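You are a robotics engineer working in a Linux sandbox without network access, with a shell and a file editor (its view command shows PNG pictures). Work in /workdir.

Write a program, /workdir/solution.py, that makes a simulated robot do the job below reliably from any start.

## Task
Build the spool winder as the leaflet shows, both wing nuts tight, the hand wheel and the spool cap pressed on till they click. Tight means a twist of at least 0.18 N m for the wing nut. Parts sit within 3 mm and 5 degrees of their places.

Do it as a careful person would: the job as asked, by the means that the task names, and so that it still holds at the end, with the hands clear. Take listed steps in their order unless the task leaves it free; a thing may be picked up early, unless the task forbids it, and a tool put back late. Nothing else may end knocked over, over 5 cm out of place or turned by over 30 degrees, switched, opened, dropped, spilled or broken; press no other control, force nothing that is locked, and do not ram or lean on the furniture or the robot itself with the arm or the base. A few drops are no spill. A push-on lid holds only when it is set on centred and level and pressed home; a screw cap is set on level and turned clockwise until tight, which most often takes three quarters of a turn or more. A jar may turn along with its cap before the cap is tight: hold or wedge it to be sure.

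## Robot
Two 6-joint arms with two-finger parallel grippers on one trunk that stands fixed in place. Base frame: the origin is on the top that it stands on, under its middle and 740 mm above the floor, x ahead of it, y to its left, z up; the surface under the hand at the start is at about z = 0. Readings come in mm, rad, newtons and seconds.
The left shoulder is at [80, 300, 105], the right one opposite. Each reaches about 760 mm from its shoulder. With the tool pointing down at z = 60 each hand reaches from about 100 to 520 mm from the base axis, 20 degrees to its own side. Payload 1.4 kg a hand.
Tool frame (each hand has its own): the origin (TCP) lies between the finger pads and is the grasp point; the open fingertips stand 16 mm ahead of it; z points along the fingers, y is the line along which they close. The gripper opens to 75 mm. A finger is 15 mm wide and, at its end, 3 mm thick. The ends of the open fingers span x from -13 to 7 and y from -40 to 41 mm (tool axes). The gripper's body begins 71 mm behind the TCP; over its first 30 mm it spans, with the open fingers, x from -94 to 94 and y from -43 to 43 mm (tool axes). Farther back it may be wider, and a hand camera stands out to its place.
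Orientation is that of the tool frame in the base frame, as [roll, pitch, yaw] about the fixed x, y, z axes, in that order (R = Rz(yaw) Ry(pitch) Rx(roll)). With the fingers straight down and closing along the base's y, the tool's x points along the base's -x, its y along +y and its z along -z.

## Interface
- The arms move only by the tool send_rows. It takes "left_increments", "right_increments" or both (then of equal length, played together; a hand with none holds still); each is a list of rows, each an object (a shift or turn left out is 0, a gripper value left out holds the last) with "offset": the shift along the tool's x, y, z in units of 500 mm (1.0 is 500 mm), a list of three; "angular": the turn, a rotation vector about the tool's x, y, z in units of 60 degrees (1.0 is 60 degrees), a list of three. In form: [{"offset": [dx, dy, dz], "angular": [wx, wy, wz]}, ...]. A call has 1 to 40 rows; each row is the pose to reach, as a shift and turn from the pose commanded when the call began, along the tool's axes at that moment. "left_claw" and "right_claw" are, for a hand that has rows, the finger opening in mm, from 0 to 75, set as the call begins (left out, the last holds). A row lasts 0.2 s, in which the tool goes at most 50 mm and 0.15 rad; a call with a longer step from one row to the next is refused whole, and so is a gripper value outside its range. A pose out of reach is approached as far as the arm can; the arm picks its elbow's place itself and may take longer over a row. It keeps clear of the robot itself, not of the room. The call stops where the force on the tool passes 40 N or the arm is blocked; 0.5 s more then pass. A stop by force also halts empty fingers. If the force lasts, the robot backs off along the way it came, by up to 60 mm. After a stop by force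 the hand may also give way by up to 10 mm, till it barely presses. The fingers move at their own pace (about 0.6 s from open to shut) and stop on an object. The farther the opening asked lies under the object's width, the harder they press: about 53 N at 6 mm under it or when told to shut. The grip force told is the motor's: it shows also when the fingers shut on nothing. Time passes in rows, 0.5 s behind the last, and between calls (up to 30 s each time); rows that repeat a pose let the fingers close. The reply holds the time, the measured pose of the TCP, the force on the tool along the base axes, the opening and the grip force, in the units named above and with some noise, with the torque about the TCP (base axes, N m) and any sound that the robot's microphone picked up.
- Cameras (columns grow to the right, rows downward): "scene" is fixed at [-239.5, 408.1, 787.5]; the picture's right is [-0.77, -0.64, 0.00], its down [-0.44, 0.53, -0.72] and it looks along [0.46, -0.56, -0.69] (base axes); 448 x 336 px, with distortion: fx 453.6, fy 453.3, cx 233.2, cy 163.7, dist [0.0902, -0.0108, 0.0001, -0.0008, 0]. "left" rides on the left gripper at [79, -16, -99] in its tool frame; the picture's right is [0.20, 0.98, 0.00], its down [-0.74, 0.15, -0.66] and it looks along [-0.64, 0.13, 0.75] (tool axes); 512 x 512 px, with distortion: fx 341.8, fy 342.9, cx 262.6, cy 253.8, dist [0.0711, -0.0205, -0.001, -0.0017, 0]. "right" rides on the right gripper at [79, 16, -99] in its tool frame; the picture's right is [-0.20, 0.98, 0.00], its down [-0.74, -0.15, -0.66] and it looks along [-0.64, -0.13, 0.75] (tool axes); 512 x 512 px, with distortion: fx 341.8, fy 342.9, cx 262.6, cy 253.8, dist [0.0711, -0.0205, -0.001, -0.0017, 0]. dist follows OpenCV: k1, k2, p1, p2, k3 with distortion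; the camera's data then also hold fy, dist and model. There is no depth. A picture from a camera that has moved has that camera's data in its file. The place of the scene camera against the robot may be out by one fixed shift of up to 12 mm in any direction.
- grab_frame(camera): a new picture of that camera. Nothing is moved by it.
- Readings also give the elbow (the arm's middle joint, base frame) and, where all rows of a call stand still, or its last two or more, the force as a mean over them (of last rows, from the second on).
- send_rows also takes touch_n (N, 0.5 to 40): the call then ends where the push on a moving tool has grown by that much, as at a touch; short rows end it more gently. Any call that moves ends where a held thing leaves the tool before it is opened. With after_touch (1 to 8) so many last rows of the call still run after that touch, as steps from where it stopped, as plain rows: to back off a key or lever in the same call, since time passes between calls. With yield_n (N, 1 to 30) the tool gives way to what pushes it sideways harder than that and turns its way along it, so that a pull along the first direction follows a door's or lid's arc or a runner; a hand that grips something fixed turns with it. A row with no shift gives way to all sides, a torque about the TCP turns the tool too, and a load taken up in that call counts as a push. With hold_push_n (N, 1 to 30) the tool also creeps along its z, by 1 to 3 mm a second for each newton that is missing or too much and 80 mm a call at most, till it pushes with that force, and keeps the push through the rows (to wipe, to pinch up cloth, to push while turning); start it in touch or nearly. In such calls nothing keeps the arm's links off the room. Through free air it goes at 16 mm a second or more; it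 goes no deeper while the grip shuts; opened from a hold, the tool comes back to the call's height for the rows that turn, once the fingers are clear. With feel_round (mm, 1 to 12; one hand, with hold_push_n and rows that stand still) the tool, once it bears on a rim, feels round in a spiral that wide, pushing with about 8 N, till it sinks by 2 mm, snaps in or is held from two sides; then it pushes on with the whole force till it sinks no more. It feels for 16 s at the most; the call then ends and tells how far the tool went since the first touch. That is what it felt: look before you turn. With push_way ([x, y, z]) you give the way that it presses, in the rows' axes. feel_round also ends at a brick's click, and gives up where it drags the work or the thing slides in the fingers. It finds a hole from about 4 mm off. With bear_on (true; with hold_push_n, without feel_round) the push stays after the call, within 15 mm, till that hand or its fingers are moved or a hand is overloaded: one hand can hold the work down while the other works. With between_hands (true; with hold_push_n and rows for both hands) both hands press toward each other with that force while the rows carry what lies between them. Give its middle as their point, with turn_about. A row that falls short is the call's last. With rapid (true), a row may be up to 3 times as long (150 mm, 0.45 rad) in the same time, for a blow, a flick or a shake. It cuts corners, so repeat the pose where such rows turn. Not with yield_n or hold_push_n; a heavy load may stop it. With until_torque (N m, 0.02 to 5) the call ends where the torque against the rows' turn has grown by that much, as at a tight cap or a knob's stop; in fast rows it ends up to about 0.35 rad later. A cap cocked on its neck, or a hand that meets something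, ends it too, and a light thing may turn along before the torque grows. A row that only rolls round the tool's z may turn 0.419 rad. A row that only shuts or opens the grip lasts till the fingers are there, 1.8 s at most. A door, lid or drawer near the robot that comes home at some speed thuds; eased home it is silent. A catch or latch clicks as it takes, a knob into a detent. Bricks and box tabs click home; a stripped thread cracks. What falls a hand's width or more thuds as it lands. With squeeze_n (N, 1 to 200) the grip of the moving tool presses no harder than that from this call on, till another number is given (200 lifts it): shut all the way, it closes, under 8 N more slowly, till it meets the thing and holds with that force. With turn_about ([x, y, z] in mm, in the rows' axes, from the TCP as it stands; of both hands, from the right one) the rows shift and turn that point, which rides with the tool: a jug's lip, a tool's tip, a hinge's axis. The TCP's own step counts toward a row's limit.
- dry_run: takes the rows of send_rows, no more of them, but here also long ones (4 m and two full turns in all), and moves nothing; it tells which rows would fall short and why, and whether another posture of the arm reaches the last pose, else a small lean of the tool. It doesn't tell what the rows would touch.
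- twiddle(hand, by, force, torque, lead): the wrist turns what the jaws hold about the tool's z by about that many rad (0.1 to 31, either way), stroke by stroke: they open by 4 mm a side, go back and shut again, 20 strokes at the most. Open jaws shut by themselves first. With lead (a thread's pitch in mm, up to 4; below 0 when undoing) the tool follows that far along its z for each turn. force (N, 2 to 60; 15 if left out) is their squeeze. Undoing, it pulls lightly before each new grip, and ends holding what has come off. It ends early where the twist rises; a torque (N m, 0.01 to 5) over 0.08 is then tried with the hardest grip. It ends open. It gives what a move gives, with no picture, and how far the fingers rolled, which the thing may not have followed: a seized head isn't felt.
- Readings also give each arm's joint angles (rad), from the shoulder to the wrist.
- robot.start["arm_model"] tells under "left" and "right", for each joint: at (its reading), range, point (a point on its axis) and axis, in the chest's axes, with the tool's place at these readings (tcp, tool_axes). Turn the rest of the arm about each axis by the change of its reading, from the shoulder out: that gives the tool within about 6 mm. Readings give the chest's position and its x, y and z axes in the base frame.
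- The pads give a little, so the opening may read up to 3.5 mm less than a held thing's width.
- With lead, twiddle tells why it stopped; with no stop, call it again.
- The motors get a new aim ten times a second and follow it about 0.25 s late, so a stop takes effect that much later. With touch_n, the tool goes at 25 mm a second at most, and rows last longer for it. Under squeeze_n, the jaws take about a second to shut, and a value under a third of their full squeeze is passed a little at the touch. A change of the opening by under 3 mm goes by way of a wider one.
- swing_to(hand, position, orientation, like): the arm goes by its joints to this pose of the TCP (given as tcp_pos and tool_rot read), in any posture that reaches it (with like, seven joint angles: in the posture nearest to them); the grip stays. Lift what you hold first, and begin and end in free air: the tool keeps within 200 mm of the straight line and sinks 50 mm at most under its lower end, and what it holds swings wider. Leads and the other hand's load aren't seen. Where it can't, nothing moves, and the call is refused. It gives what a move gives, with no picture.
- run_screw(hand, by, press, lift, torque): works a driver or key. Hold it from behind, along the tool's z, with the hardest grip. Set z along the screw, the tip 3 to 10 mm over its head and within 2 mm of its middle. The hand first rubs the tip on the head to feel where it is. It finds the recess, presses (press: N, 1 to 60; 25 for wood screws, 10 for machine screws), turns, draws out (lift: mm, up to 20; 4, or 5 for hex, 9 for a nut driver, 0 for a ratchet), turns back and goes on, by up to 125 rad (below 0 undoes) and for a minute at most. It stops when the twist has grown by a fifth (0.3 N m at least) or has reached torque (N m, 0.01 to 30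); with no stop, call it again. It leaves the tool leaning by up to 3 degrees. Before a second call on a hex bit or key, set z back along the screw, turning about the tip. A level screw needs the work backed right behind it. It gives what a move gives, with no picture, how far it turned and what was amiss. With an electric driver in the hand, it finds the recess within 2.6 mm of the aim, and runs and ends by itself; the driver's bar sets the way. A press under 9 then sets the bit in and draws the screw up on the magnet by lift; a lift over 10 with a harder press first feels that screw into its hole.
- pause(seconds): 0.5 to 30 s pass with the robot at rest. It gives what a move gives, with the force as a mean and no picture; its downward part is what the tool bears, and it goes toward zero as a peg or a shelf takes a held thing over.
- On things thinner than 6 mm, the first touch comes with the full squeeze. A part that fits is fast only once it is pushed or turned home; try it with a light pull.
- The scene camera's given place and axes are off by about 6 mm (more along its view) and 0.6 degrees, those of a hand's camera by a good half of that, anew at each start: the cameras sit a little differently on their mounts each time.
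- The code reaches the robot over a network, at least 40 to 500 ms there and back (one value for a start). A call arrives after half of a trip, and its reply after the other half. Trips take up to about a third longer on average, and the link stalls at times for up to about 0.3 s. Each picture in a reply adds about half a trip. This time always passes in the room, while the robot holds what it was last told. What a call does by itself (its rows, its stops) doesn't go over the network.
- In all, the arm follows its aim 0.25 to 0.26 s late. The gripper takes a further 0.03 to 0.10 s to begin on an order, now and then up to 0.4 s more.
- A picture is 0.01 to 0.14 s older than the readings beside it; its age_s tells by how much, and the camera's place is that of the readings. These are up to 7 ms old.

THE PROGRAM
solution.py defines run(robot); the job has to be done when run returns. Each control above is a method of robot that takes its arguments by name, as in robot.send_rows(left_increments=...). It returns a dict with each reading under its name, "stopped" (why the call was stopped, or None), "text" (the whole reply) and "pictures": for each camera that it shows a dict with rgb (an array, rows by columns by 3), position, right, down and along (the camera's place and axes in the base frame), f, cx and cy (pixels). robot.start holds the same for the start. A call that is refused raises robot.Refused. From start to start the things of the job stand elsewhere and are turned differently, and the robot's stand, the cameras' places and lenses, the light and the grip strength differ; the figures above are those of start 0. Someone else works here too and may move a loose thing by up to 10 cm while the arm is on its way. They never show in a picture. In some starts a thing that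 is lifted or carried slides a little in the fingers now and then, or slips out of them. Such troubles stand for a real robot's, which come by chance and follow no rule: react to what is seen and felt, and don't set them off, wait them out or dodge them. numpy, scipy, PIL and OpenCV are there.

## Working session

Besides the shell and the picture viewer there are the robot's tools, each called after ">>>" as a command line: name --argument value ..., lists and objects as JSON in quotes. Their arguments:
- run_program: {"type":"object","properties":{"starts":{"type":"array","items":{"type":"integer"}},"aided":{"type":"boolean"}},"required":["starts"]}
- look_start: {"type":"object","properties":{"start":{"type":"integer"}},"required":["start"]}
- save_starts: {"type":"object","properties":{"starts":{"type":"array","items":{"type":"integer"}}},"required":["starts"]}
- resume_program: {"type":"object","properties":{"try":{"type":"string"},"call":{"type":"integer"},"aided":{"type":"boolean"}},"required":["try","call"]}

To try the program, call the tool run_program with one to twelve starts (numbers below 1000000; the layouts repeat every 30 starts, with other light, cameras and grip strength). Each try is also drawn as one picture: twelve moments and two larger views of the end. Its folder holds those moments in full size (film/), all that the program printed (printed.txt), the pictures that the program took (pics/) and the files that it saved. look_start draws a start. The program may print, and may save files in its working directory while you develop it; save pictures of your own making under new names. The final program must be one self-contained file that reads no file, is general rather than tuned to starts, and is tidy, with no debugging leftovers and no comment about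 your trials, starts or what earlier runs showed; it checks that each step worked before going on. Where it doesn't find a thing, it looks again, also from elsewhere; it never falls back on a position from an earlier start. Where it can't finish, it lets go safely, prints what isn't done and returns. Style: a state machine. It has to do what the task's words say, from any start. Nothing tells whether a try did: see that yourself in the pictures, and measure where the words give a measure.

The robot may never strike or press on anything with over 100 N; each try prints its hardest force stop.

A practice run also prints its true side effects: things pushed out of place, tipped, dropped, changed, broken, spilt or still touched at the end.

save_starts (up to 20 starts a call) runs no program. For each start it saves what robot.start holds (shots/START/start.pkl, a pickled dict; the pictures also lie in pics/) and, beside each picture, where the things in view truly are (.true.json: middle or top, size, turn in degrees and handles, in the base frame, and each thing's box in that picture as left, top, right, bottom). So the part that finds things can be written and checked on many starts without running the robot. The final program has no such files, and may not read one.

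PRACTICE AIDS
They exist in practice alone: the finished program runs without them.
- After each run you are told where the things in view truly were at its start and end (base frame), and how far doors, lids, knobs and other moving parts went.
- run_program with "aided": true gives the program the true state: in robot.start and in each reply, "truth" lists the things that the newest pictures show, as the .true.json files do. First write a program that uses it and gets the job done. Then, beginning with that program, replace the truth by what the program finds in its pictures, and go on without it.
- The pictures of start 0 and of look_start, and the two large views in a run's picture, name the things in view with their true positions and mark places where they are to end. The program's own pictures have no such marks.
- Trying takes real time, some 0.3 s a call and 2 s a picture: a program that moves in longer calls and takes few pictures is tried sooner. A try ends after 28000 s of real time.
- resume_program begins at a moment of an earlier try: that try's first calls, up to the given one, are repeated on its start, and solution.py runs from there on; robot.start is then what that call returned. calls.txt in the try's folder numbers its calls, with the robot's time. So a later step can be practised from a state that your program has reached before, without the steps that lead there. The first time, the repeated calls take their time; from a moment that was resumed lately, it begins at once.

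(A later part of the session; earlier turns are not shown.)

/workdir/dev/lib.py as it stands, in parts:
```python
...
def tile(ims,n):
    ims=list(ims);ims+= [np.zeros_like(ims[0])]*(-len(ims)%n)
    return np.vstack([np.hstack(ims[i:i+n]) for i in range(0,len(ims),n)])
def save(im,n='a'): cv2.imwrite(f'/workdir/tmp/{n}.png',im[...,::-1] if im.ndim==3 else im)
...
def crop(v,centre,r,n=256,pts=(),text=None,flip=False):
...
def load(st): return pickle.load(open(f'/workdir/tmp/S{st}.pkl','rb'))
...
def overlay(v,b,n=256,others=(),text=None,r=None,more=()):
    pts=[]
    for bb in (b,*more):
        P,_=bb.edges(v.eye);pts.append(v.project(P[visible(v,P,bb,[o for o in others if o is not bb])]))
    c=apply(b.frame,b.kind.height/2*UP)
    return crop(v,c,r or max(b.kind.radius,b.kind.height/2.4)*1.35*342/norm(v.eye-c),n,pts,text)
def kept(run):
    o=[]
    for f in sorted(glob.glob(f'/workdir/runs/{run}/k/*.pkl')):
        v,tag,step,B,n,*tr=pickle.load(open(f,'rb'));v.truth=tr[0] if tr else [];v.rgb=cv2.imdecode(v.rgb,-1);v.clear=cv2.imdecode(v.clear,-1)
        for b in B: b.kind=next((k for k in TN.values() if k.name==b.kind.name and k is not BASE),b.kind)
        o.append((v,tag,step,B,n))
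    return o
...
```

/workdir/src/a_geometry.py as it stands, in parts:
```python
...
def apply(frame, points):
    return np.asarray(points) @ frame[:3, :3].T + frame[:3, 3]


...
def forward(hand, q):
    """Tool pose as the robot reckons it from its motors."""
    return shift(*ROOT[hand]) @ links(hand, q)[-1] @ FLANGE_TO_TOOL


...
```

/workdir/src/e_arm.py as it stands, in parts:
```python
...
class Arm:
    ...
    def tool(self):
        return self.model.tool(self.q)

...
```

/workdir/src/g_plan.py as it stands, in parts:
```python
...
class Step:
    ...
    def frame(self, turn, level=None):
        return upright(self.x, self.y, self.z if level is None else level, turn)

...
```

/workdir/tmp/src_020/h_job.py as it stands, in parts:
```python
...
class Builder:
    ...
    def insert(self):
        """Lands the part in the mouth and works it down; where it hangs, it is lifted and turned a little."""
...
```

```bash
cd /workdir; sed -n 178,298p src/b_camera.py
```

```text
    wood = cv2.erode(wood, np.ones((5, 5), np.uint8))
    grey = np.log(sample(colours.mean(2), pixels) + 0.02) * wood
    mean = cv2.GaussianBlur(grey, (0, 0), 8) / (cv2.GaussianBlur(wood.astype(np.float32), (0, 0), 8) + 1e-4)
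    grain = np.clip(128 + 1200 * (grey - mean) * wood, 0, 255).astype(np.uint8)
    inner = cv2.erode(wood, np.ones((11, 11), np.uint8))
    x, y, width, height = cv2.boundingRect(wood)
    if min(width, height) < 30:
        return None
    detector = cv2.SIFT_create(1000, sigma=2.0, enable_precise_upscale=True)
    keys, descriptors = detector.detectAndCompute(grain[y:y + height, x:x + width], inner[y:y + height, x:x + width])
    if len(keys) < 20:
        return None
    places = corner + (x, y) + np.array([key.pt for key in keys])
    return places, apply(inverse(view.camera), np.c_[places, np.zeros(len(places))]), descriptors


def grain_matches(first, second):
    """Pairs of camera rays that meet the same spot of the bench."""
    (places_a, rays_a, looks_a), (places_b, rays_b, looks_b) = first, second
    if norm(places_a.mean(0) - places_b.mean(0)) > 380:
        return None
    a, b = places_a.astype(np.float32), places_b.astype(np.float32)
    near = (a * a).sum(1)[:, None] + (b * b).sum(1) - 2 * a @ b.T < 110 ** 2
    unlike = 2 * 512 ** 2 - 2 * (looks_a @ looks_b.T) * near
    rows, partner = np.arange(len(a)), unlike.argmin(1)
    best = unlike[rows, partner]
    unlike[rows, partner] = np.inf
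    good = np.flatnonzero((best < 0.6 * unlike.min(1)) & (best < 1e5))
    if len(good) < 12:
        return None
    mapping, agree = cv2.findHomography(a[good], b[partner[good]], cv2.RANSAC, 1.5, maxIters=300)
    if mapping is None or agree.sum() < 12:
        return None
    good = good[agree.ravel() > 0]
    good = good[np.linspace(0, len(good) - 1, min(len(good), 25)).astype(int)]
    return rays_a[good], rays_b[partner[good]]


def transfer_error(camera_a, camera_b, rays_a, rays_b):
    """Miss, in camera b, of the bench spots that camera a sees, and its slope by both camera poses."""
    rays = rays_a @ camera_a[:3, :3].T
    reach = -rays * (camera_a[2, 3] / rays[:, 2:])
    slide = np.dstack([np.broadcast_to(np.eye(2), (len(rays), 2, 2)), -rays[:, :2] / rays[:, 2:]])
    spot_slope = np.dstack([slide, np.cross(reach[:, None], slide)])
    sight = camera_a[:3, 3] + reach - camera_b[:3, 3]
    local = sight @ camera_b[:3, :3]
    seen = local[:, :2] / local[:, 2:]
    lens = (camera_b[:3, :2].T - seen[:, :, None] * camera_b[:3, 2]) / local[:, 2, None, None]
    slope = np.dstack([lens[:, :, :2] @ spot_slope, -lens, -np.cross(sight[:, None], lens)])
    return (seen - rays_b[:, :2] / rays_b[:, 2:]).ravel(), slope.reshape(-1, 12)


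def model_slope(model, place, q):
    """Shift and turn of a place on the arm for a unit of each unknown."""
    frame, columns = place(model, q), []
    for nudge in 1e-6 * np.eye(len(model.errors)):
        moved = place(ArmModel(model.hand, model.errors + nudge), q)
        turn = moved[:3, :3] @ frame[:3, :3].T
        columns.append(np.r_[moved[:3, 3] - frame[:3, 3], turn[2, 1], turn[0, 2], turn[1, 0]])
    return np.array(columns).T / 1e-6


def home_evidence(hand):
    """Normal equations which say that straight ahead of its foot the tool is where it is read."""
    model, home = ArmModel(hand), pose(DOWN, ROOT[hand] + (330, 0, 100))
    q = backward(hand, home)
    slope = model_slope(model, ArmModel.tool, q)[:2]
    return slope.T @ slope, slope.T @ (home - model.tool(q))[:2, 3]


def calibrate(views):
    """Arm models under which all pictures agree on the bench; also the median miss in pixels."""
    size = len(MODEL_SPREAD)
    span = {hand: slice(i * size, (i + 1) * size) for i, hand in enumerate(SIDE)}
    play = [slice(2 * size + 6 * i, 2 * size + 6 * i + 6) for i in range(len(views))]
    prior = np.diag(np.r_[MODEL_SPREAD, MODEL_SPREAD, np.tile(PLAY_SPREAD, len(views))] ** -2)
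    pull, gains = np.zeros(len(prior)), {}
    for hand in SIDE:
        own = [view for view in views if view.hand == hand]
        gains[hand] = bench_gain(own)
        own[0].locate(ArmModel(hand))
        mount = slice(span[hand].start + 6, span[hand].start + 12)
        for part, (matrix, vector) in ((mount, finger_evidence(own)), (span[hand], home_evidence(hand))):
            prior[part, part] += matrix
            pull[part] += vector

    def models_for(unknowns):
        return {hand: ArmModel(hand, unknowns[span[hand]], gains[hand]) for hand in SIDE}

    unknowns = np.linalg.solve(prior, pull)
    models = models_for(unknowns)
    features = [grain_features(view.locate(models[view.hand])) for view in views]
    pairs = {(i, j): grain_matches(features[i], features[j])
             for i in range(len(views)) for j in range(i) if features[i] and features[j]}
    pairs = {key: rays for key, rays in pairs.items() if rays}
    focal, slopes, misses = views[0].focal[0], np.zeros((len(views), 6, len(prior))), []
    for tolerance in (20, 7, 2.5, 1.0, 0.7, 0.7):
        cameras = [models[view.hand].camera(view.q + unknowns[play[i]]) for i, view in enumerate(views)]
        if tolerance > 5:
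            for i, view in enumerate(views):
                slopes[i, :, span[view.hand]] = model_slope(models[view.hand], ArmModel.camera, view.q)
                slopes[i, :, play[i]] = slopes[i, :, span[view.hand]][:, :6]
        matrix, vector, misses = prior.copy(), pull - prior @ unknowns, [np.inf]
        for (i, j), (rays_i, rays_j) in pairs.items():
            there, slope_there = transfer_error(cameras[i], cameras[j], rays_i, rays_j)
            back, slope_back = transfer_error(cameras[j], cameras[i], rays_j, rays_i)
            miss = focal * np.r_[there, back]
            slope = focal * np.vstack([slope_there, np.roll(slope_back, 6, 1)])
            weight = 4 / (1 + (miss / tolerance) ** 2)
            chain = np.vstack([slopes[i], slopes[j]])
            matrix += chain.T @ ((slope.T * weight) @ slope) @ chain
            vector -= chain.T @ (slope.T @ (weight * miss))
            misses.extend(np.abs(miss))
        unknowns = unknowns + np.linalg.solve(matrix, vector)
        models = models_for(unknowns)
    for i, view in enumerate(views):
        view.q = view.q + unknowns[play[i]]
        view.locate(models[view.hand])
    return models, np.median(misses)
```

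```bash
cd /workdir; cat > tmp/q1.py <<'E'
import sys;sys.path.insert(0,'dev')
from lib import *
K=[k for k in kept('027_start3') if 260<=k[4]<=292]
ims=[]
for v,tag,step,B,n in K:
    ims.append(overlay(v,B[0],384,text=f'{tag} {n}',r=55))
for v,tag,step,B,n in K:
    ims.append(crop(v,B[0].middle,55,384))
save(tile(ims,5))
E
python3 tmp/q1.py; for d in runs/027_start* runs/026_start* runs/025_start*; do echo $d; awk '/== wing nut/{f=1} /straddle/{f=0} f' $d/out.txt | grep 'closed\|TRUE\|landed\|==' | cut -c12-120; done 2>/dev/null | head -150
```

```text
runs/027_start10
== wing nut left [415. 259.   0.] lean 0 cost 3.3 tilt 18 18 turn 75 
closed 12.2 off [-2.46  1.18 -0.14]
      TRUE [ 1.67  4.89 17.1 ] yaw -115.0 tilt 0 | mine [ 0.55  0.57 17.52]
landed -2.12 [0.6, 0.4, 1.7]
      TRUE [-0.12  0.79  5.1 ] yaw 134.0 tilt 0 | mine [-1.03  0.51  5.75]
== wing nut left [421.5 184.    0. ] lean 0 cost 0.2 tilt 10 10 turn -60 
closed 12.2 off [-1.59  0.69 -0.11]
      TRUE [-0.71 -1.78 21.1 ] yaw -63.0 tilt 1 | mine [ 0.13 -0.63 20.86]
landed -1.91 [-1.9, 1.7, 1.4]
      TRUE [ 0.23 -0.73  6.1 ] yaw -173.0 tilt 0 | mine [-0.5   0.07  5.74]
runs/027_start11
== wing nut right [321.  111.5   0. ] lean 0 cost 0.3 tilt 18 18 turn -180 
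closed 12.4 off [ 1.47 -0.4  -0.4 ]
      TRUE [-0.07  1.35 22.1 ] yaw -178.0 tilt 0 | mine [-1.44  1.15 21.08]
landed -2.65 [-1.7, 0.2, 1.5]
      TRUE [1.02 0.44 6.1 ] yaw 71.0 tilt 0 | mine [0.02 0.77 5.74]
== wing nut right [145. 104.   0.] lean 0 cost 0.7 tilt 10 10 turn 135 
closed 12.4 off [ 0.18 -0.17 -0.91]
      TRUE [ 0.5   1.61 21.1 ] yaw -47.0 tilt 0 | mine [-1.09  2.   20.61]
landed -1.77 [-2.3, 1.1, 2.1]
      TRUE [-0.28 -0.48  6.1 ] yaw -157.0 tilt 0 | mine [0.19 0.06 5.74]
runs/027_start12
== wing nut left [372.5 283.5   0. ] lean 0 cost 0.0 tilt 10 10 turn 120 
closed 12.4 off [ 0.02 -0.02 -0.82]
landed -2.87 [-0.9, -0.1, -0.2]
== wing nut left [190.  341.5   0. ] lean 0 cost 3.7 tilt 18 18 turn -90 
closed 12.4 off [0.64 0.41 0.31]
landed -1.88 [-0.7, -0.5, 0.0]
runs/027_start13
runs/027_start15
== wing nut left [269.  273.5   0. ] lean 0 cost 0.0 tilt 10 10 turn 120 
closed 12.3 off [-1.12 -0.14 -0.1 ]
landed -2.25 [-2.0, 2.5, 0.0]
== wing nut left [383.  277.5   0. ] lean 0 cost 3.3 tilt 18 18 turn 75 
closed 12.3 off [-2.06 -0.08 -1.07]
landed -0.95 [-0.2, 0.5, -0.2]
runs/027_start17
== wing nut right [ 210.  -146.5    0. ] lean 0 cost 0.2 tilt 10 10 turn -30 
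closed 12.4 off [ 0.51 -0.16 -0.69]
      TRUE [ 0.66  0.29 21.1 ] yaw 147.0 tilt 2 | mine [-1.08  0.3  20.13]
landed -1.13 [-2.5, -0.5, 0.6]
      TRUE [-0.32  0.48  6.1 ] yaw 37.0 tilt 0 | mine [0.3  0.58 5.75]
== wing nut right [422.5 -62.5   0. ] lean 0 cost 0.9 tilt 18 18 turn 120 
closed 12.2 off [ 0.26 -0.39 -0.87]
      TRUE [-0.26 -2.75 21.1 ] yaw 118.0 tilt 0 | mine [-0.99 -0.63 20.17]
landed -1.65 [-1.4, -0.2, 0.4]
      TRUE [-0.19  0.96  6.1 ] yaw 9.0 tilt 0 | mine [0.36 0.37 5.74]
runs/027_start19
== wing nut right [194.  76.   0.] lean 0 cost 0.1 tilt 10 10 turn -90 
== wing nut right [261.15  84.15   0.  ] lean 0 cost 0.1 tilt 10 10 turn -90 
closed 12.3 off [-0.61 -0.    0.25]
      TRUE [-0.71 -0.38 21.1 ] yaw -91.0 tilt 0 | mine [-0.53 -2.23 20.8 ]
landed -1.74 [-1.1, -1.4, 2.8]
      TRUE [-0.61  0.62  6.1 ] yaw 159.0 tilt 0 | mine [-0.21 -0.33  5.74]
== wing nut left [279.  192.5   0. ] lean 0 cost 6.5 tilt 10 10 turn -66 FERRY [200.  50.]
closed 12.3 off [ 0.26 -0.76 -1.15]
      TRUE [-119.77 -110.44  -25.9 ] yaw -64.0 tilt 0 | mine [-118.73 -107.86  -24.99]
== wing nut right [200.  50.   0.] lean 0 cost 0.5 tilt 18 18 turn -45 
closed 12.3 off [ 0.52 -0.49  0.68]
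      TRUE [-1.6  -0.19 24.1 ] yaw -44.0 tilt 0 | mine [-0.44  0.29 23.2 ]
landed -1.24 [-0.3, -3.6, 4.0]
      TRUE [ 0.8  -1.16  6.1 ] yaw -154.0 tilt 0 | mine [0.22 0.03 5.74]
runs/027_start20
== wing nut left [444.  137.5   0. ] lean 0 cost 0.0 tilt 10 10 turn -75 
closed 12.2 off [-0.64 -0.09  0.05]
      TRUE [-1.  -1.  20.1] yaw 98.0 tilt 1 | mine [-0.83 -1.23 19.19]
landed -1.56 [-0.6, 1.1, 1.0]
      TRUE [ 0.  -1.   6.1] yaw -12.0 tilt 0 | mine [0.34 0.14 5.74]
== wing nut left [159. 211.   0.] lean 0 cost 9.9 tilt -17 -17 turn 135 FERRY [200.  50.]
closed 12.2 off [-0.37  0.46  0.02]
      TRUE [-169.22 -144.81  -24.9 ] yaw -46.0 tilt 0 | mine [-169.15 -145.27  -24.19]
== wing nut right [200.  50.   0.] lean 0 cost 0.0 tilt 10 10 turn -180 
closed 12.2 off [-0.79 -0.28 -0.66]
      TRUE [ 1.3  -1.77 22.1 ] yaw 6.0 tilt 0 | mine [-1.4  -0.1  21.54]
landed -2.15 [-2.3, -0.1, 2.1]
      TRUE [0.  1.  6.1] yaw -102.0 tilt 0 | mine [0.29 0.16 5.74]
runs/027_start23
== wing nut right [455. -59.   0.] lean 0 cost 0.5 tilt 18 18 turn 0 
closed 12.3 off [ 0.11  0.66 -0.46]
      TRUE [ 0.5  0.7 20.1] yaw -3.0 tilt 0 | mine [-0.84 -0.6  19.73]
landed -2.64 [-2.9, 0.4, 0.5]
      TRUE [ 0.71 -1.29  6.1 ] yaw -113.0 tilt 0 | mine [0.11 1.14 5.86]
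== wing nut right [432.5 116.    0. ] lean 0 cost 7.4 tilt 33 33 turn 97 FERRY [400. -50.]
== wing nut left [432.15 115.65   0.  ] lean 0 cost 14.8 tilt 18 18 turn 52 FERRY [400. -50.]
closed 12.5 off [-1.83 -0.85 -0.94]
      TRUE [-279.11   40.6   -23.9 ] yaw -128.0 tilt 1 | mine [-277.75   39.42  -23.01]
== wing nut right [400. -50.   0.] lean 0 cost 0.9 tilt 10 10 turn 150 
closed 12.5 off [ 0.54 -1.   -0.92]
      TRUE [ 1.02 -3.36 21.1 ] yaw -29.0 tilt 1 | mine [-1.   -0.04 20.23]
landed -1.24 [-2.4, 0.8, 2.0]
      TRUE [-0.48  0.26  6.1 ] yaw -138.0 tilt 0 | mine [0.13 0.35 5.74]
runs/027_start3
== wing nut right [346.5 126.    0. ] lean 0 cost 2.4 tilt 18 18 turn -180 
closed 12.5 off [-0.54 -1.16  0.09]
      TRUE [ 2.51 -1.59 22.1 ] yaw 0.0 tilt 1 | mine [-0.54 -0.99 20.25]
landed -2.38 [-0.6, -0.6, 2.1]
      TRUE [-0.55 -3.48  7.1 ] yaw -111.0 tilt 1 | mine [ 0.36 -1.57  5.75]
== wing nut right [ 115.  -741.5    0. ] lean 0 cost 0.0 tilt 10 10 turn -180 
closed 10.6 off [-0.34  0.74 -1.15]
      TRUE [  4.92 -18.68 -27.9 ] yaw -156.0 tilt 123 | mine [-1.12  1.22 19.87]
landed -1.04 [-2.3, -0.6, 2.1]
      TRUE [  4.92 -18.68 -27.9 ] yaw -156.0 tilt 123 | mine [1.29 1.82 5.75]
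      TRUE [  4.92 -18.68 -27.9 ] yaw -156.0 tilt 123 | mine [ 0.2   0.65 20.86]
landed -1.69 [-1.1, -0.5, 2.0]
      TRUE [  4.92 -18.68 -27.9 ] yaw -156.0 tilt 123 | mine [1.33 1.86 5.75]
runs/027_start4
== wing nut right [414. -10.   0.] lean 0 cost 0.5 tilt 18 18 turn -180 
closed 12.3 off [ 0.4  -0.8  -0.08]
      TRUE [ 1.  -2.  20.1] yaw 4.0 tilt 1 | mine [-0.17 -1.86 19.65]
landed -2.68 [-2.2, -0.1, 0.6]
      TRUE [ 0.  -1.   6.1] yaw -106.0 tilt 0 | mine [-0.11  0.01  5.74]
== wing nut right [407.5 106.5   0. ] lean 0 cost 6.6 tilt 26 26 turn 135 FERRY [350. -50.]
== wing nut left [405.15 107.15   0.  ] lean 0 cost 7.0 tilt 10 10 turn -135 FERRY [350. -50.]
closed 12.3 off [-0.43  0.27 -1.2 ]
      TRUE [-272.    12.   -25.9] yaw -135.0 tilt 1 | mine [-267.95   13.79  -26.01]
== wing nut right [350. -50.   0.] lean 0 cost 0.5 tilt 10 10 turn -45 
closed 12.3 off [0.5  0.28 0.49]
      TRUE [-1.   0.  21.1] yaw -44.0 tilt 0 | mine [-0.92  0.93 20.69]
landed -1.33 [-1.7, 0.7, 1.4]
      TRUE [0.  0.  6.1] yaw -154.0 tilt 0 | mine [0.29 0.37 5.74]
runs/027_start6
== wing nut right [ 468.5 -186.     0. ] lean 0 cost 0.4 tilt 10 10 turn 150 
closed 12.3 off [-0.14 -0.85  0.4 ]
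      TRUE [ 1.49  1.4  19.1 ] yaw -27.0 tilt 0 | mine [-1.19 -0.48 19.58]
landed -1.89 [-0.8, -1.5, 1.4]
      TRUE [0.39 0.51 6.1 ] yaw -137.0 tilt 0 | mine [0.27 0.88 5.75]
== wing nut right [359. -10.   0.] lean 0 cost 0.5 tilt 10 10 turn 120 
closed 12.3 off [-0.64  0.58 -0.92]
      TRUE [-2.1  -0.47 21.1 ] yaw -65.0 tilt 0 | mine [-2.14  1.1  20.  ]
landed -2.25 [-1.5, 0.9, 0.8]
      TRUE [-1.02  0.44  6.1 ] yaw -175.0 tilt 0 | mine [0.93 0.43 5.74]
runs/026_start1
runs/026_start3
runs/025_start0
runs/025_start1
runs/025_start2
runs/025_start3
runs/025_start4
runs/025_start5
```

View /workdir/tmp/a.png

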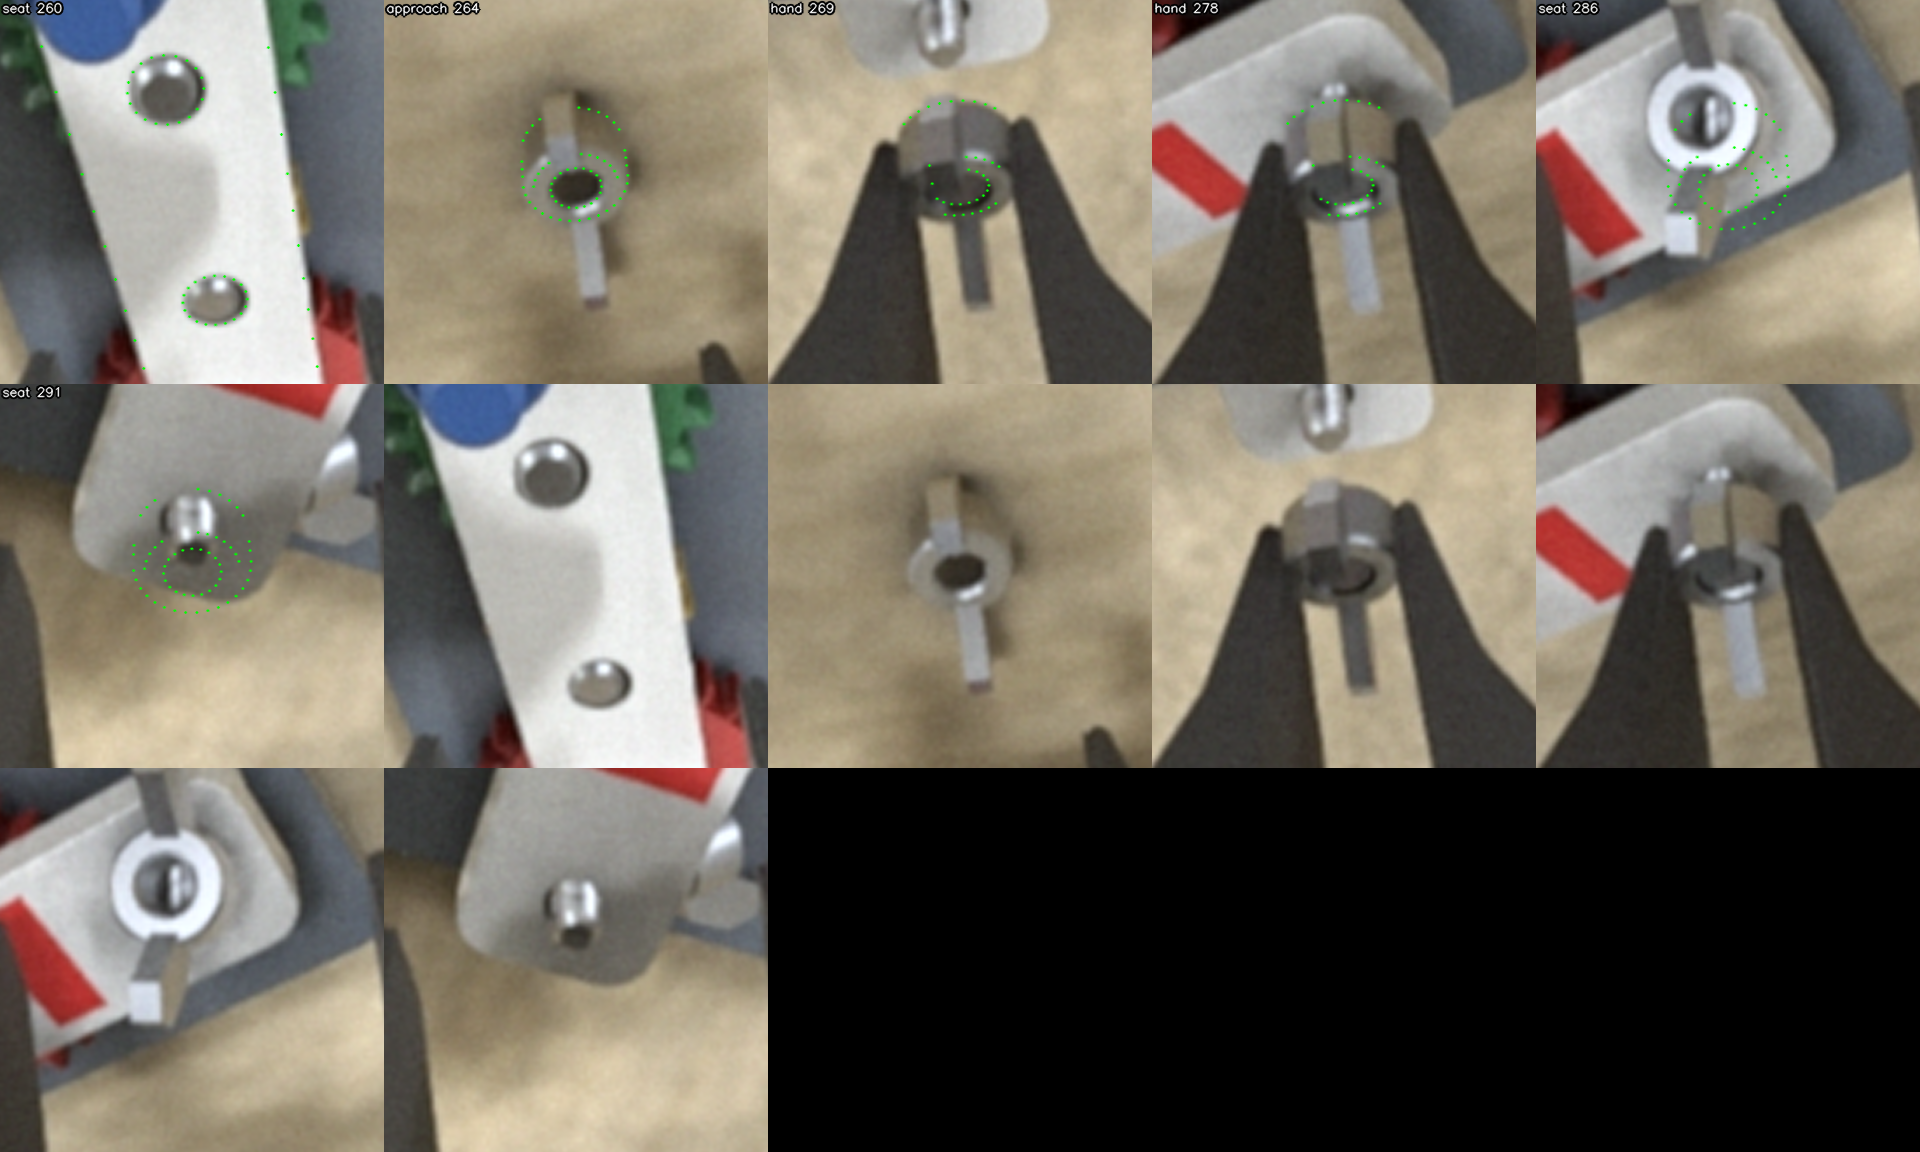

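```bash
cd /workdir; grep -l 'left the tool' runs/*/out.txt | while read f; do echo $f $(grep -B40 -m1 'left the tool' $f | grep '==' | tail -1 | cut -c1-70); done; echo; ls -d runs/02[3-7]_start* | wc -l; head -70 runs/027_start13/out.txt | tail -40 | cut -c1-150; echo; grep -n -B8 -A12 'SETBACK pick' runs/027_start23/out.txt | cut -c1-220 | head -50
```

```text
runs/020_start13/out.txt 119 204 == axle right [ 246.4 -274.07 4. ] cost 1.3 tilt 10 tu
runs/020_start21/out.txt 203 385 == large idler left [356. 209. 0.] cost 3.0 tilt 10 turn
runs/027_start13/out.txt 137 225 == axle right [ 246.83 -274.54 4. ] lean 0 cost 0.3 til
runs/027_start15/out.txt 192 295 == axle right [ 234.1 -289.44 4. ] lean 0 cost 0.3 til

37
 109   171    on seat [ 0.   -0.   -0.25] 0.69
 109   171       TRUE [0.95 0.18 0.  ] yaw 104.0 tilt 0 | mine [ 0.   -0.   -0.25]
 109   171 VERIFY axle -0.25
 109   171 == axle right [ 245.24 -242.05    4.  ] lean 0 cost 0.3 tilt 10 10 turn -45 
 113   179 seen axle holder [-0.54 -0.56 -0.  ] turn 0.2 0.89
 113   179 seen axle [0. 0. 0.] turn 0.0 0.76
 115   185 closed 6.7 off [-0.15  0.   -0.06]
 118   191    in hand [ 0.73  0.1  -0.09] [-0.   -0.09  0.  ] 0.57
 118   191       TRUE [ 0.91 -0.04 24.  ] yaw 135.0 tilt 0 | mine [ 0.07 -0.62 24.1 ]
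 118   191    base [-0.11  0.11  0.24] yaw -0.01 z 0.26 0.87
 120   195    base [-0.75  0.45  0.04] yaw 0.14 z 0.30 0.88
 120   195    miss [ 0.05 -0.72  0.  ] gap 3.07
 122   198    base [ 0.18 -0.15  0.1 ] yaw -0.01 z 0.41 0.87
 122   198    miss [-0.36 -0.24  0.  ] gap 3.15
 123   201 landed -3.7 [0.5, 0.5, 0.3]
 124   203    sunk [-0.21 -0.76 -0.09] [0.3, 0.1, 0.6]
 125   205    pressed 4 [-0.01 -0.37 -0.71] [-2.0, -1.0, 1.6] False
 129   211    base [ 0.22 -0.12  0.16] yaw 0.01 z 0.58 0.83
 129   211    on seat [-0.02  0.02 -0.27] 0.55
 129   211       TRUE [ 0.91 -0.04  0.  ] yaw 135.0 tilt 0 | mine [-0.02  0.02 -0.27]
 129   211 VERIFY axle -0.27
 133   219    pressed 4 [-0.14 -0.67 -1.07] [-1.0, -0.4, 2.6] False
 137   225    base [-0.04 -0.04  0.08] yaw 0.00 z 0.67 0.85
 137   225    on seat [ 0.   -0.01 -0.2 ] 0.66
 137   225       TRUE [ 0.91 -0.04  0.  ] yaw 135.0 tilt 0 | mine [ 0.   -0.01 -0.2 ]
 137   225 VERIFY axle -0.2
 137   225 == axle right [ 246.83 -274.54    4.  ] lean 0 cost 0.3 tilt 10 10 turn -30 
 141   233 seen axle holder [-0.88  0.15 -0.  ] turn 0.2 0.94
 141   233 seen axle [0. 0. 0.] turn 0.0 0.79
 143   239 closed 6.7 off [-0.23  0.42  0.08]
 145   245   !! send_rows stopped in row 19 (right hand): the held thing left the tool; the commanded pose is now the measured one ['stopped in row 19
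 145   245 SETBACK carry stopped in row 19 (right hand): the held thing left the tool; the commanded pose is now the measured one
 155   260    base [-0.16 -0.05  0.29] yaw 0.04 z 0.33 0.87
 155   260    on seat [-0.01  0.    9.7 ] 0.22
 155   260       TRUE [-33.09  -0.04   0.  ] yaw 135.0 tilt 0 | mine [-0.01  0.    9.7 ]
 155   260 SETBACK verify the axle is not on its seat
 164   274    base [ 0.16  0.14 -0.05] yaw -0.05 z 0.31 0.89
 164   274    on seat [-0.02  0.01  9.72] 0.26
 164   274       TRUE [-33.09  -0.04   0.  ] yaw 135.0 tilt 0 | mine [-0.02  0.01  9.72]
 164   274 SETBACK verify the axle is not on its seat

112- 195   346    pressed 4 [-1.36  0.23 -1.54] [-1.2, -1.0, 4.7] False
113- 199   352    base [0.16 0.2  0.33] yaw -0.05 z 0.49 0.86
114- 199   352    on seat [ 0.01  0.01 -0.68] 0.86
115- 199   352       TRUE [0.98 0.53 0.  ] yaw 117.0 tilt 0 | mine [ 0.01  0.01 -0.68]
116- 199   352 VERIFY small idler -0.68
117- 199   352 == large idler right [368.5  92.5   0. ] lean 0 cost 2.7 tilt 18 18 turn 90 
118- 203   360 seen large idler [-0.59  0.59  0.  ] turn 0.0 0.88
119- 204   362   !! send_rows stopped in row 6 (right hand): the force on the tool passed its limit at 40 N (the readings are from after the stop); the commanded pose is now the measured one ['stops so far: 1, the hardes
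120: 204   362 SETBACK pick stopped in row 6 (right hand): the force on the tool passed its limit at 40 N (the readings are from after the stop); the commanded pose is now the measured one
121- 205   364   !! send_rows None ['stops so far: 1, the hardest at 40 N']
122- 206   365   !! send_rows None ['stops so far: 1, the hardest at 40 N']
123- 207   367   !! send_rows None ['stops so far: 1, the hardest at 40 N']
124- 208   370   !! send_rows None ['stops so far: 1, the hardest at 40 N']
125- 209   371   !! send_rows None ['stops so far: 1, the hardest at 40 N']
126- 210   372   !! swing_to None ['stops so far: 1, the hardest at 40 N']
127- 210   372 == large idler right [367.91  93.09   0.  ] lean 0 cost 2.8 tilt 18 18 turn 120 
128- 211   374   !! send_rows None ['stops so far: 1, the hardest at 40 N']
129- 212   375   !! send_rows None ['stops so far: 1, the hardest at 40 N']
130- 213   379   !! send_rows None ['stops so far: 1, the hardest at 40 N']
131- 214   379 seen large idler [ 0.25 -0.23 -0.  ] turn 0.0 0.87
132- 215   383   !! send_rows None ['stops so far: 1, the hardest at 40 N']
```

```bash
cd /workdir; awk '/== spool cap/{f=1} f' runs/027_start6/out.txt | cut -c1-250 | head -60
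```

```text
 609  1428 == spool cap right [ 121.5 -361.     0. ] lean 0 cost 41.8 tilt -42 -42 turn -5 FERRY [ 200. -450.]
 614  1444 seen spool cap [ 3.38 -4.37  0.  ] turn 0.0 0.43
 614  1444 SETBACK approach the spool cap is not where it was
 642  1488 found spool cap [ 123.2 -361.3    0. ] lean 0 moved [ 1.7 -0.3  0. ]
 643  1490 == spool cap right [ 123.2 -361.3    0. ] lean 0 cost 46.7 tilt -42 -42 turn -20 FERRY [ 200. -450.]
 648  1504 seen spool cap [ 0.94 -2.19 -0.  ] turn 0.0 0.99
 650  1509 SETBACK pick the fingers came down on something
 661  1522 == spool cap right [ 124.14 -363.49   -0.  ] lean 0 cost 54.2 tilt -42 -42 turn -5 FERRY [ 200. -450.]
 668  1538 seen spool cap [-0.18 -1.32 -0.  ] turn 0.0 0.75
 670  1543 SETBACK pick the fingers came down on something
 676  1549   !! send_rows None ["right hand out of reach, approached as far as the arm can: row 5 (row 5: the arm would meet the robot's body; short by 9.0 mm and 0.0 rad)"]
 676  1549 SETBACK recover the arm fell short
 687  1561 == spool cap right [ 123.96 -364.81   -0.  ] lean 0 cost 59.2 tilt -42 -42 turn -20 FERRY [ 200. -450.]
 694  1576 seen spool cap [ 0.14  0.93 -0.  ] turn 0.0 0.96
 696  1579   !! send_rows None ["right hand out of reach, approached as far as the arm can: row 5 (row 5: the arm would meet the robot's body; short by 3.0 mm and 0.0 rad)"]
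 696  1579 SETBACK pick the arm fell short
 709  1591 == spool cap right [ 124.1  -363.88   -0.  ] lean 0 cost 65.1 tilt -42 -42 turn 10 FERRY [ 200. -450.]
 716  1606 seen spool cap [ 0.49 -2.54  0.  ] turn 0.0 0.48
 718  1612 SETBACK pick the fingers came down on something
 736  1626 == spool cap right [ 124.59 -366.42   -0.  ] lean 0 cost 51.4 tilt -17 -17 turn -45 
 743  1641 seen spool cap [-2.8   4.84  0.  ] turn 0.0 0.97
 743  1641 == spool cap right [ 121.79 -361.57   -0.  ] lean 0 cost 83.4 tilt -42 -42 turn -20 FERRY [ 200. -450.]
 751  1657 seen spool cap [ 2.44 -2.25 -0.  ] turn 0.0 0.92
 753  1663 SETBACK pick the fingers came down on something
 764  1676 == spool cap right [ 124.23 -363.82   -0.  ] lean 0 cost 79.4 tilt -42 -42 turn 10 FERRY [ 200. -450.]
 771  1692 seen spool cap [-0.03 -3.    0.  ] turn 0.0 0.57
 773  1697 SETBACK pick the fingers came down on something
 792  1712 == spool cap right [ 124.2  -366.82   -0.  ] lean 0 cost 52.7 tilt -17 -17 turn -45 
 799  1728 seen spool cap [-2.09  5.17  0.  ] turn 0.0 0.92
 799  1728 == spool cap right [ 122.11 -361.65   -0.  ] lean 0 cost 97.8 tilt -42 -42 turn -20 FERRY [ 200. -450.]
 807  1745 seen spool cap [ 2.22 -2.15 -0.  ] turn 0.0 0.9
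 809  1750 SETBACK pick the fingers came down on something
 809  1750 ABORT setbacks
 809  1750 END todo 3 cpu 117 wall 2845
```

```bash
cd /workdir; sed -n 646,652p runs/027_start6/calls.txt | cut -c1-400; ls runs/027_start6 | tail -30; cat > tmp/q2.py <<'E'
import sys;sys.path.insert(0,'dev')
from lib import *
K=[k for k in kept('027_start6') if k[4]>=610 and k[1]=='approach']
ims=[]
M=pickle.load(open('tmp/models.pkl','rb'))[6]['right'];print(M.errors*1e3)
for v,tag,step,B,n in K:
    ims.append(overlay(v,B[0],384,text=f'{tag} {n}',r=200))
    print(n,v.q,B[0].place,[t['centre'] for t in v.truth if t['name']=='spool cap'])
save(tile(ims,5))
E
python3 tmp/q2.py
```

```text
646 1499.6 s dry_run
647 1504.2 s send_rows
648 1504.7 s grab_frame
649 1505.5 s dry_run
650 1509.4 s send_rows
651 1509.9 s dry_run
652 1511.1 s send_rows
cp_15_align_c588_t1388.3.pkl
cp_15_choose_c575_t1357.7.pkl
cp_15_choose_c579_t1367.0.pkl
cp_16_choose_c609_t1428.1.pkl
cp_16_choose_c643_t1490.0.pkl
cp_16_choose_c661_t1522.5.pkl
cp_16_choose_c687_t1561.3.pkl
cp_16_choose_c709_t1590.7.pkl
cp_16_choose_c736_t1625.6.pkl
cp_16_choose_c743_t1640.8.pkl
cp_16_choose_c764_t1676.0.pkl
cp_16_choose_c792_t1712.5.pkl
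cp_16_choose_c799_t1727.5.pkl
cp_16_recover_c614_t1443.5.pkl
cp_16_recover_c642_t1487.6.pkl
cp_16_recover_c650_t1509.4.pkl
cp_16_recover_c670_t1543.2.pkl
cp_16_recover_c676_t1549.4.pkl
cp_16_recover_c696_t1578.9.pkl
cp_16_recover_c718_t1611.6.pkl
cp_16_recover_c753_t1662.6.pkl
cp_16_recover_c773_t1696.8.pkl
cp_16_recover_c809_t1750.0.pkl
film
film.png
k
out.txt
pics
printed.txt
solution.py
[    2.74    -2.17    -8.04    98.84   -13.55    10.52 -3234.08   138.55 -1522.64    -0.7      4.81    -1.15 22384.62 -2867.5  -6527.37     2.21    -6.24     0.  ]
614 [-0.83  0.33  2.08  1.39  1.62 -0.04] [ 124.88 -365.37    0.  ] [[122.0, -361.0, 7.0]]
648 [-0.64  0.33  2.09  1.38  1.66 -0.09] [ 124.14 -363.49   -0.  ] [[122.0, -361.0, 7.0]]
668 [-0.83  0.35  2.06  1.4   1.62 -0.04] [ 123.96 -364.81   -0.  ] [[122.0, -361.0, 7.0]]
694 [-0.65  0.33  2.08  1.38  1.67 -0.1 ] [ 124.1  -363.88   -0.  ] [[122.0, -361.0, 7.0]]
716 [-1.02  0.35  2.06  1.39  1.57  0.01] [ 124.59 -366.42   -0.  ] [[122.0, -361.0, 7.0]]
743 [-0.25 -0.36  2.45  1.23  1.73 -0.5 ] [ 121.79 -361.57   -0.  ] [[122.0, -361.0, 7.0]]
751 [-0.64  0.32  2.09  1.38  1.67 -0.09] [ 124.23 -363.82   -0.  ] [[122.0, -361.0, 7.0]]
771 [-1.03  0.35  2.06  1.39  1.57  0.01] [ 124.2  -366.82   -0.  ] [[122.0, -361.0, 7.0]]
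799 [-0.24 -0.36  2.45  1.24  1.73 -0.49] [ 122.11 -361.65   -0.  ] [[122.0, -361.0, 7.0]]
807 [-0.64  0.33  2.09  1.38  1.67 -0.09] [ 124.33 -363.81   -0.  ] [[122.0, -361.0, 7.0]]
```

View /workdir/tmp/a.png

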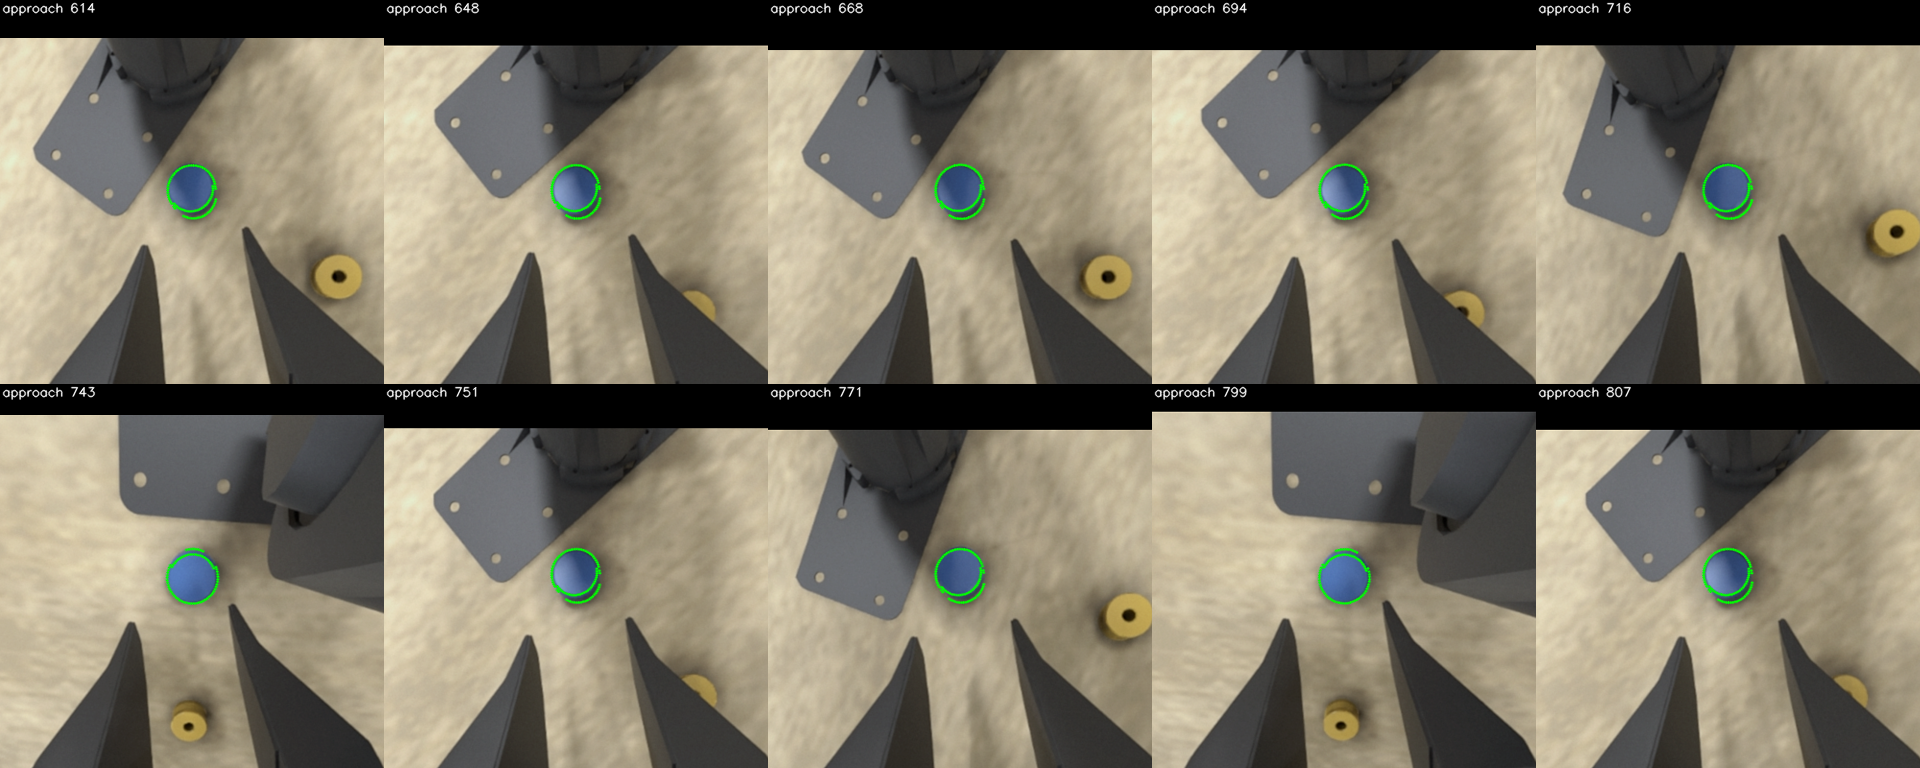

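```bash
cd /workdir; cat > tmp/q3.py <<'E'
import sys;sys.path.insert(0,'dev')
from harness import *
for f in sorted(glob.glob('runs/027_start6/cp_16_recover*')):
    name,n,d=pickle.load(open(f,'rb'))
    a=d['arms'][1];M=a['model'];T=d['part'].frame@d['grasp']
    print(n,'q',np.round(a['q'],3).tolist(),'aim-q',(a['aim']-a['q'])*1e3,'off',M.tool(a['q'])[:3,3]-T[:3,3],'aimoff',M.tool(a['aim'])[:3,3]-T[:3,3], 'tip',apply(M.tool(a['q']),[(0,21,16),(0,-21,16)]).ravel(),'read',apply(forward('right',a['q']),[(0,21,16),(0,-21,16)]).ravel())
E
python3 tmp/q3.py; grep -h -A6 'tilt -42' runs/027_start{10,20,23,11}/out.txt | cut -c1-150
```

```text
614 q [-0.833, 0.332, 2.082, 1.388, 1.62, -0.042] aim-q [-2.65 -0.75 -4.97  3.47  1.27  0.72] off [ 26.51 -25.74  41.12] aimoff [ 26.77 -26.77  41.96] tip [ 165.47 -374.52   46.35  135.84 -404.28   46.29] read [ 148.82 -382.42   36.11  119.61 -412.59   36.64]
642 q [-1.222, -0.234, 1.913, 1.462, 1.567, -0.005] aim-q [ 0.33  0.42 -1.45  1.11  3.6   5.19] off [ -0.09 -64.47 137.76] aimoff [ -0.37 -64.63 138.04] tip [ 152.96 -427.4   139.39  113.44 -441.58  138.42] read [ 136.46 -447.57  138.8    97.06 -462.13  138.64]
650 q [-0.66, 0.308, 2.294, 1.185, 1.681, -0.103] aim-q [ -3.06  15.14  15.2  -19.39  -0.05  -5.56] off [ 2.91 -1.66  4.49] aimoff [ 0.03 -0.02 -0.05] tip [ 140.93 -348.96    9.45  119.89 -385.31    9.67] read [ 125.85 -355.91   -0.33  105.31 -392.53    0.74]
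670 q [-0.845, 0.321, 2.272, 1.192, 1.631, -0.048] aim-q [ -1.8   15.49  14.63 -15.36  -1.98  -1.9 ] off [ 2.41 -2.86  3.86] aimoff [ 0.03 -0.03 -0.05] tip [ 143.94 -355.63    8.81  114.29 -385.37    8.96] read [ 126.97 -363.67   -1.03   97.72 -393.8    -0.24]
676 q [-0.841, 0.241, 2.231, 1.303, 1.63, -0.047] aim-q [0. 0. 0. 0. 0. 0.] off [ 3.44 -3.32 31.03] aimoff [ 3.44 -3.32 31.03] tip [ 144.99 -356.16   35.87  115.42 -385.98   36.05] read [ 128.49 -364.4    25.96   99.31 -394.6    26.79]
696 q [-0.663, 0.321, 2.281, 1.198, 1.686, -0.108] aim-q [0. 0. 0. 0. 0. 0.] off [ 3.14 -3.01  5.91] aimoff [ 3.14 -3.01  5.91] tip [ 140.89 -350.6    11.04  119.98 -387.02   11.21] read [ 125.59 -357.42    1.16  105.18 -394.11    2.19]
718 q [-1.029, 0.325, 2.264, 1.197, 1.578, 0.012] aim-q [  3.03  17.56  11.71 -16.91  -4.18  -0.53] off [ 0.56 -2.8   4.35] aimoff [ 0.02 -0.03 -0.05] tip [ 145.28 -362.14    9.33  108.89 -383.11    9.46] read [ 126.26 -370.8    -0.54   90.15 -392.25   -0.01]
753 q [-0.664, 0.317, 2.285, 1.191, 1.686, -0.108] aim-q [ -0.52   6.65  22.36 -24.79  -4.49  -1.31] off [ 2.96 -3.13  4.89] aimoff [ 0.03 -0.02 -0.05] tip [ 140.9  -350.72    9.93  119.99 -387.15   10.13] read [ 125.7  -357.63    0.11  105.29 -394.32    1.18]
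773 q [-1.035, 0.327, 2.261, 1.196, 1.583, 0.007] aim-q [  5.94  16.7   14.18 -15.25  -7.71   2.48] off [ 0.21 -4.15  3.95] aimoff [ 0.02 -0.03 -0.05] tip [ 144.52 -363.91    8.88  108.17 -384.94    9.04] read [ 125.46 -372.66   -0.95   89.39 -394.17   -0.37]
809 q [-0.658, 0.311, 2.292, 1.19, 1.681, -0.105] aim-q [ -5.96  12.91  15.08 -23.63   0.56  -4.22] off [ 2.48 -0.96  5.12] aimoff [ 0.03 -0.02 -0.05] tip [ 140.55 -348.52   10.19  119.64 -384.94   10.32] read [ 125.4  -355.37    0.35  104.99 -392.07    1.33]
```

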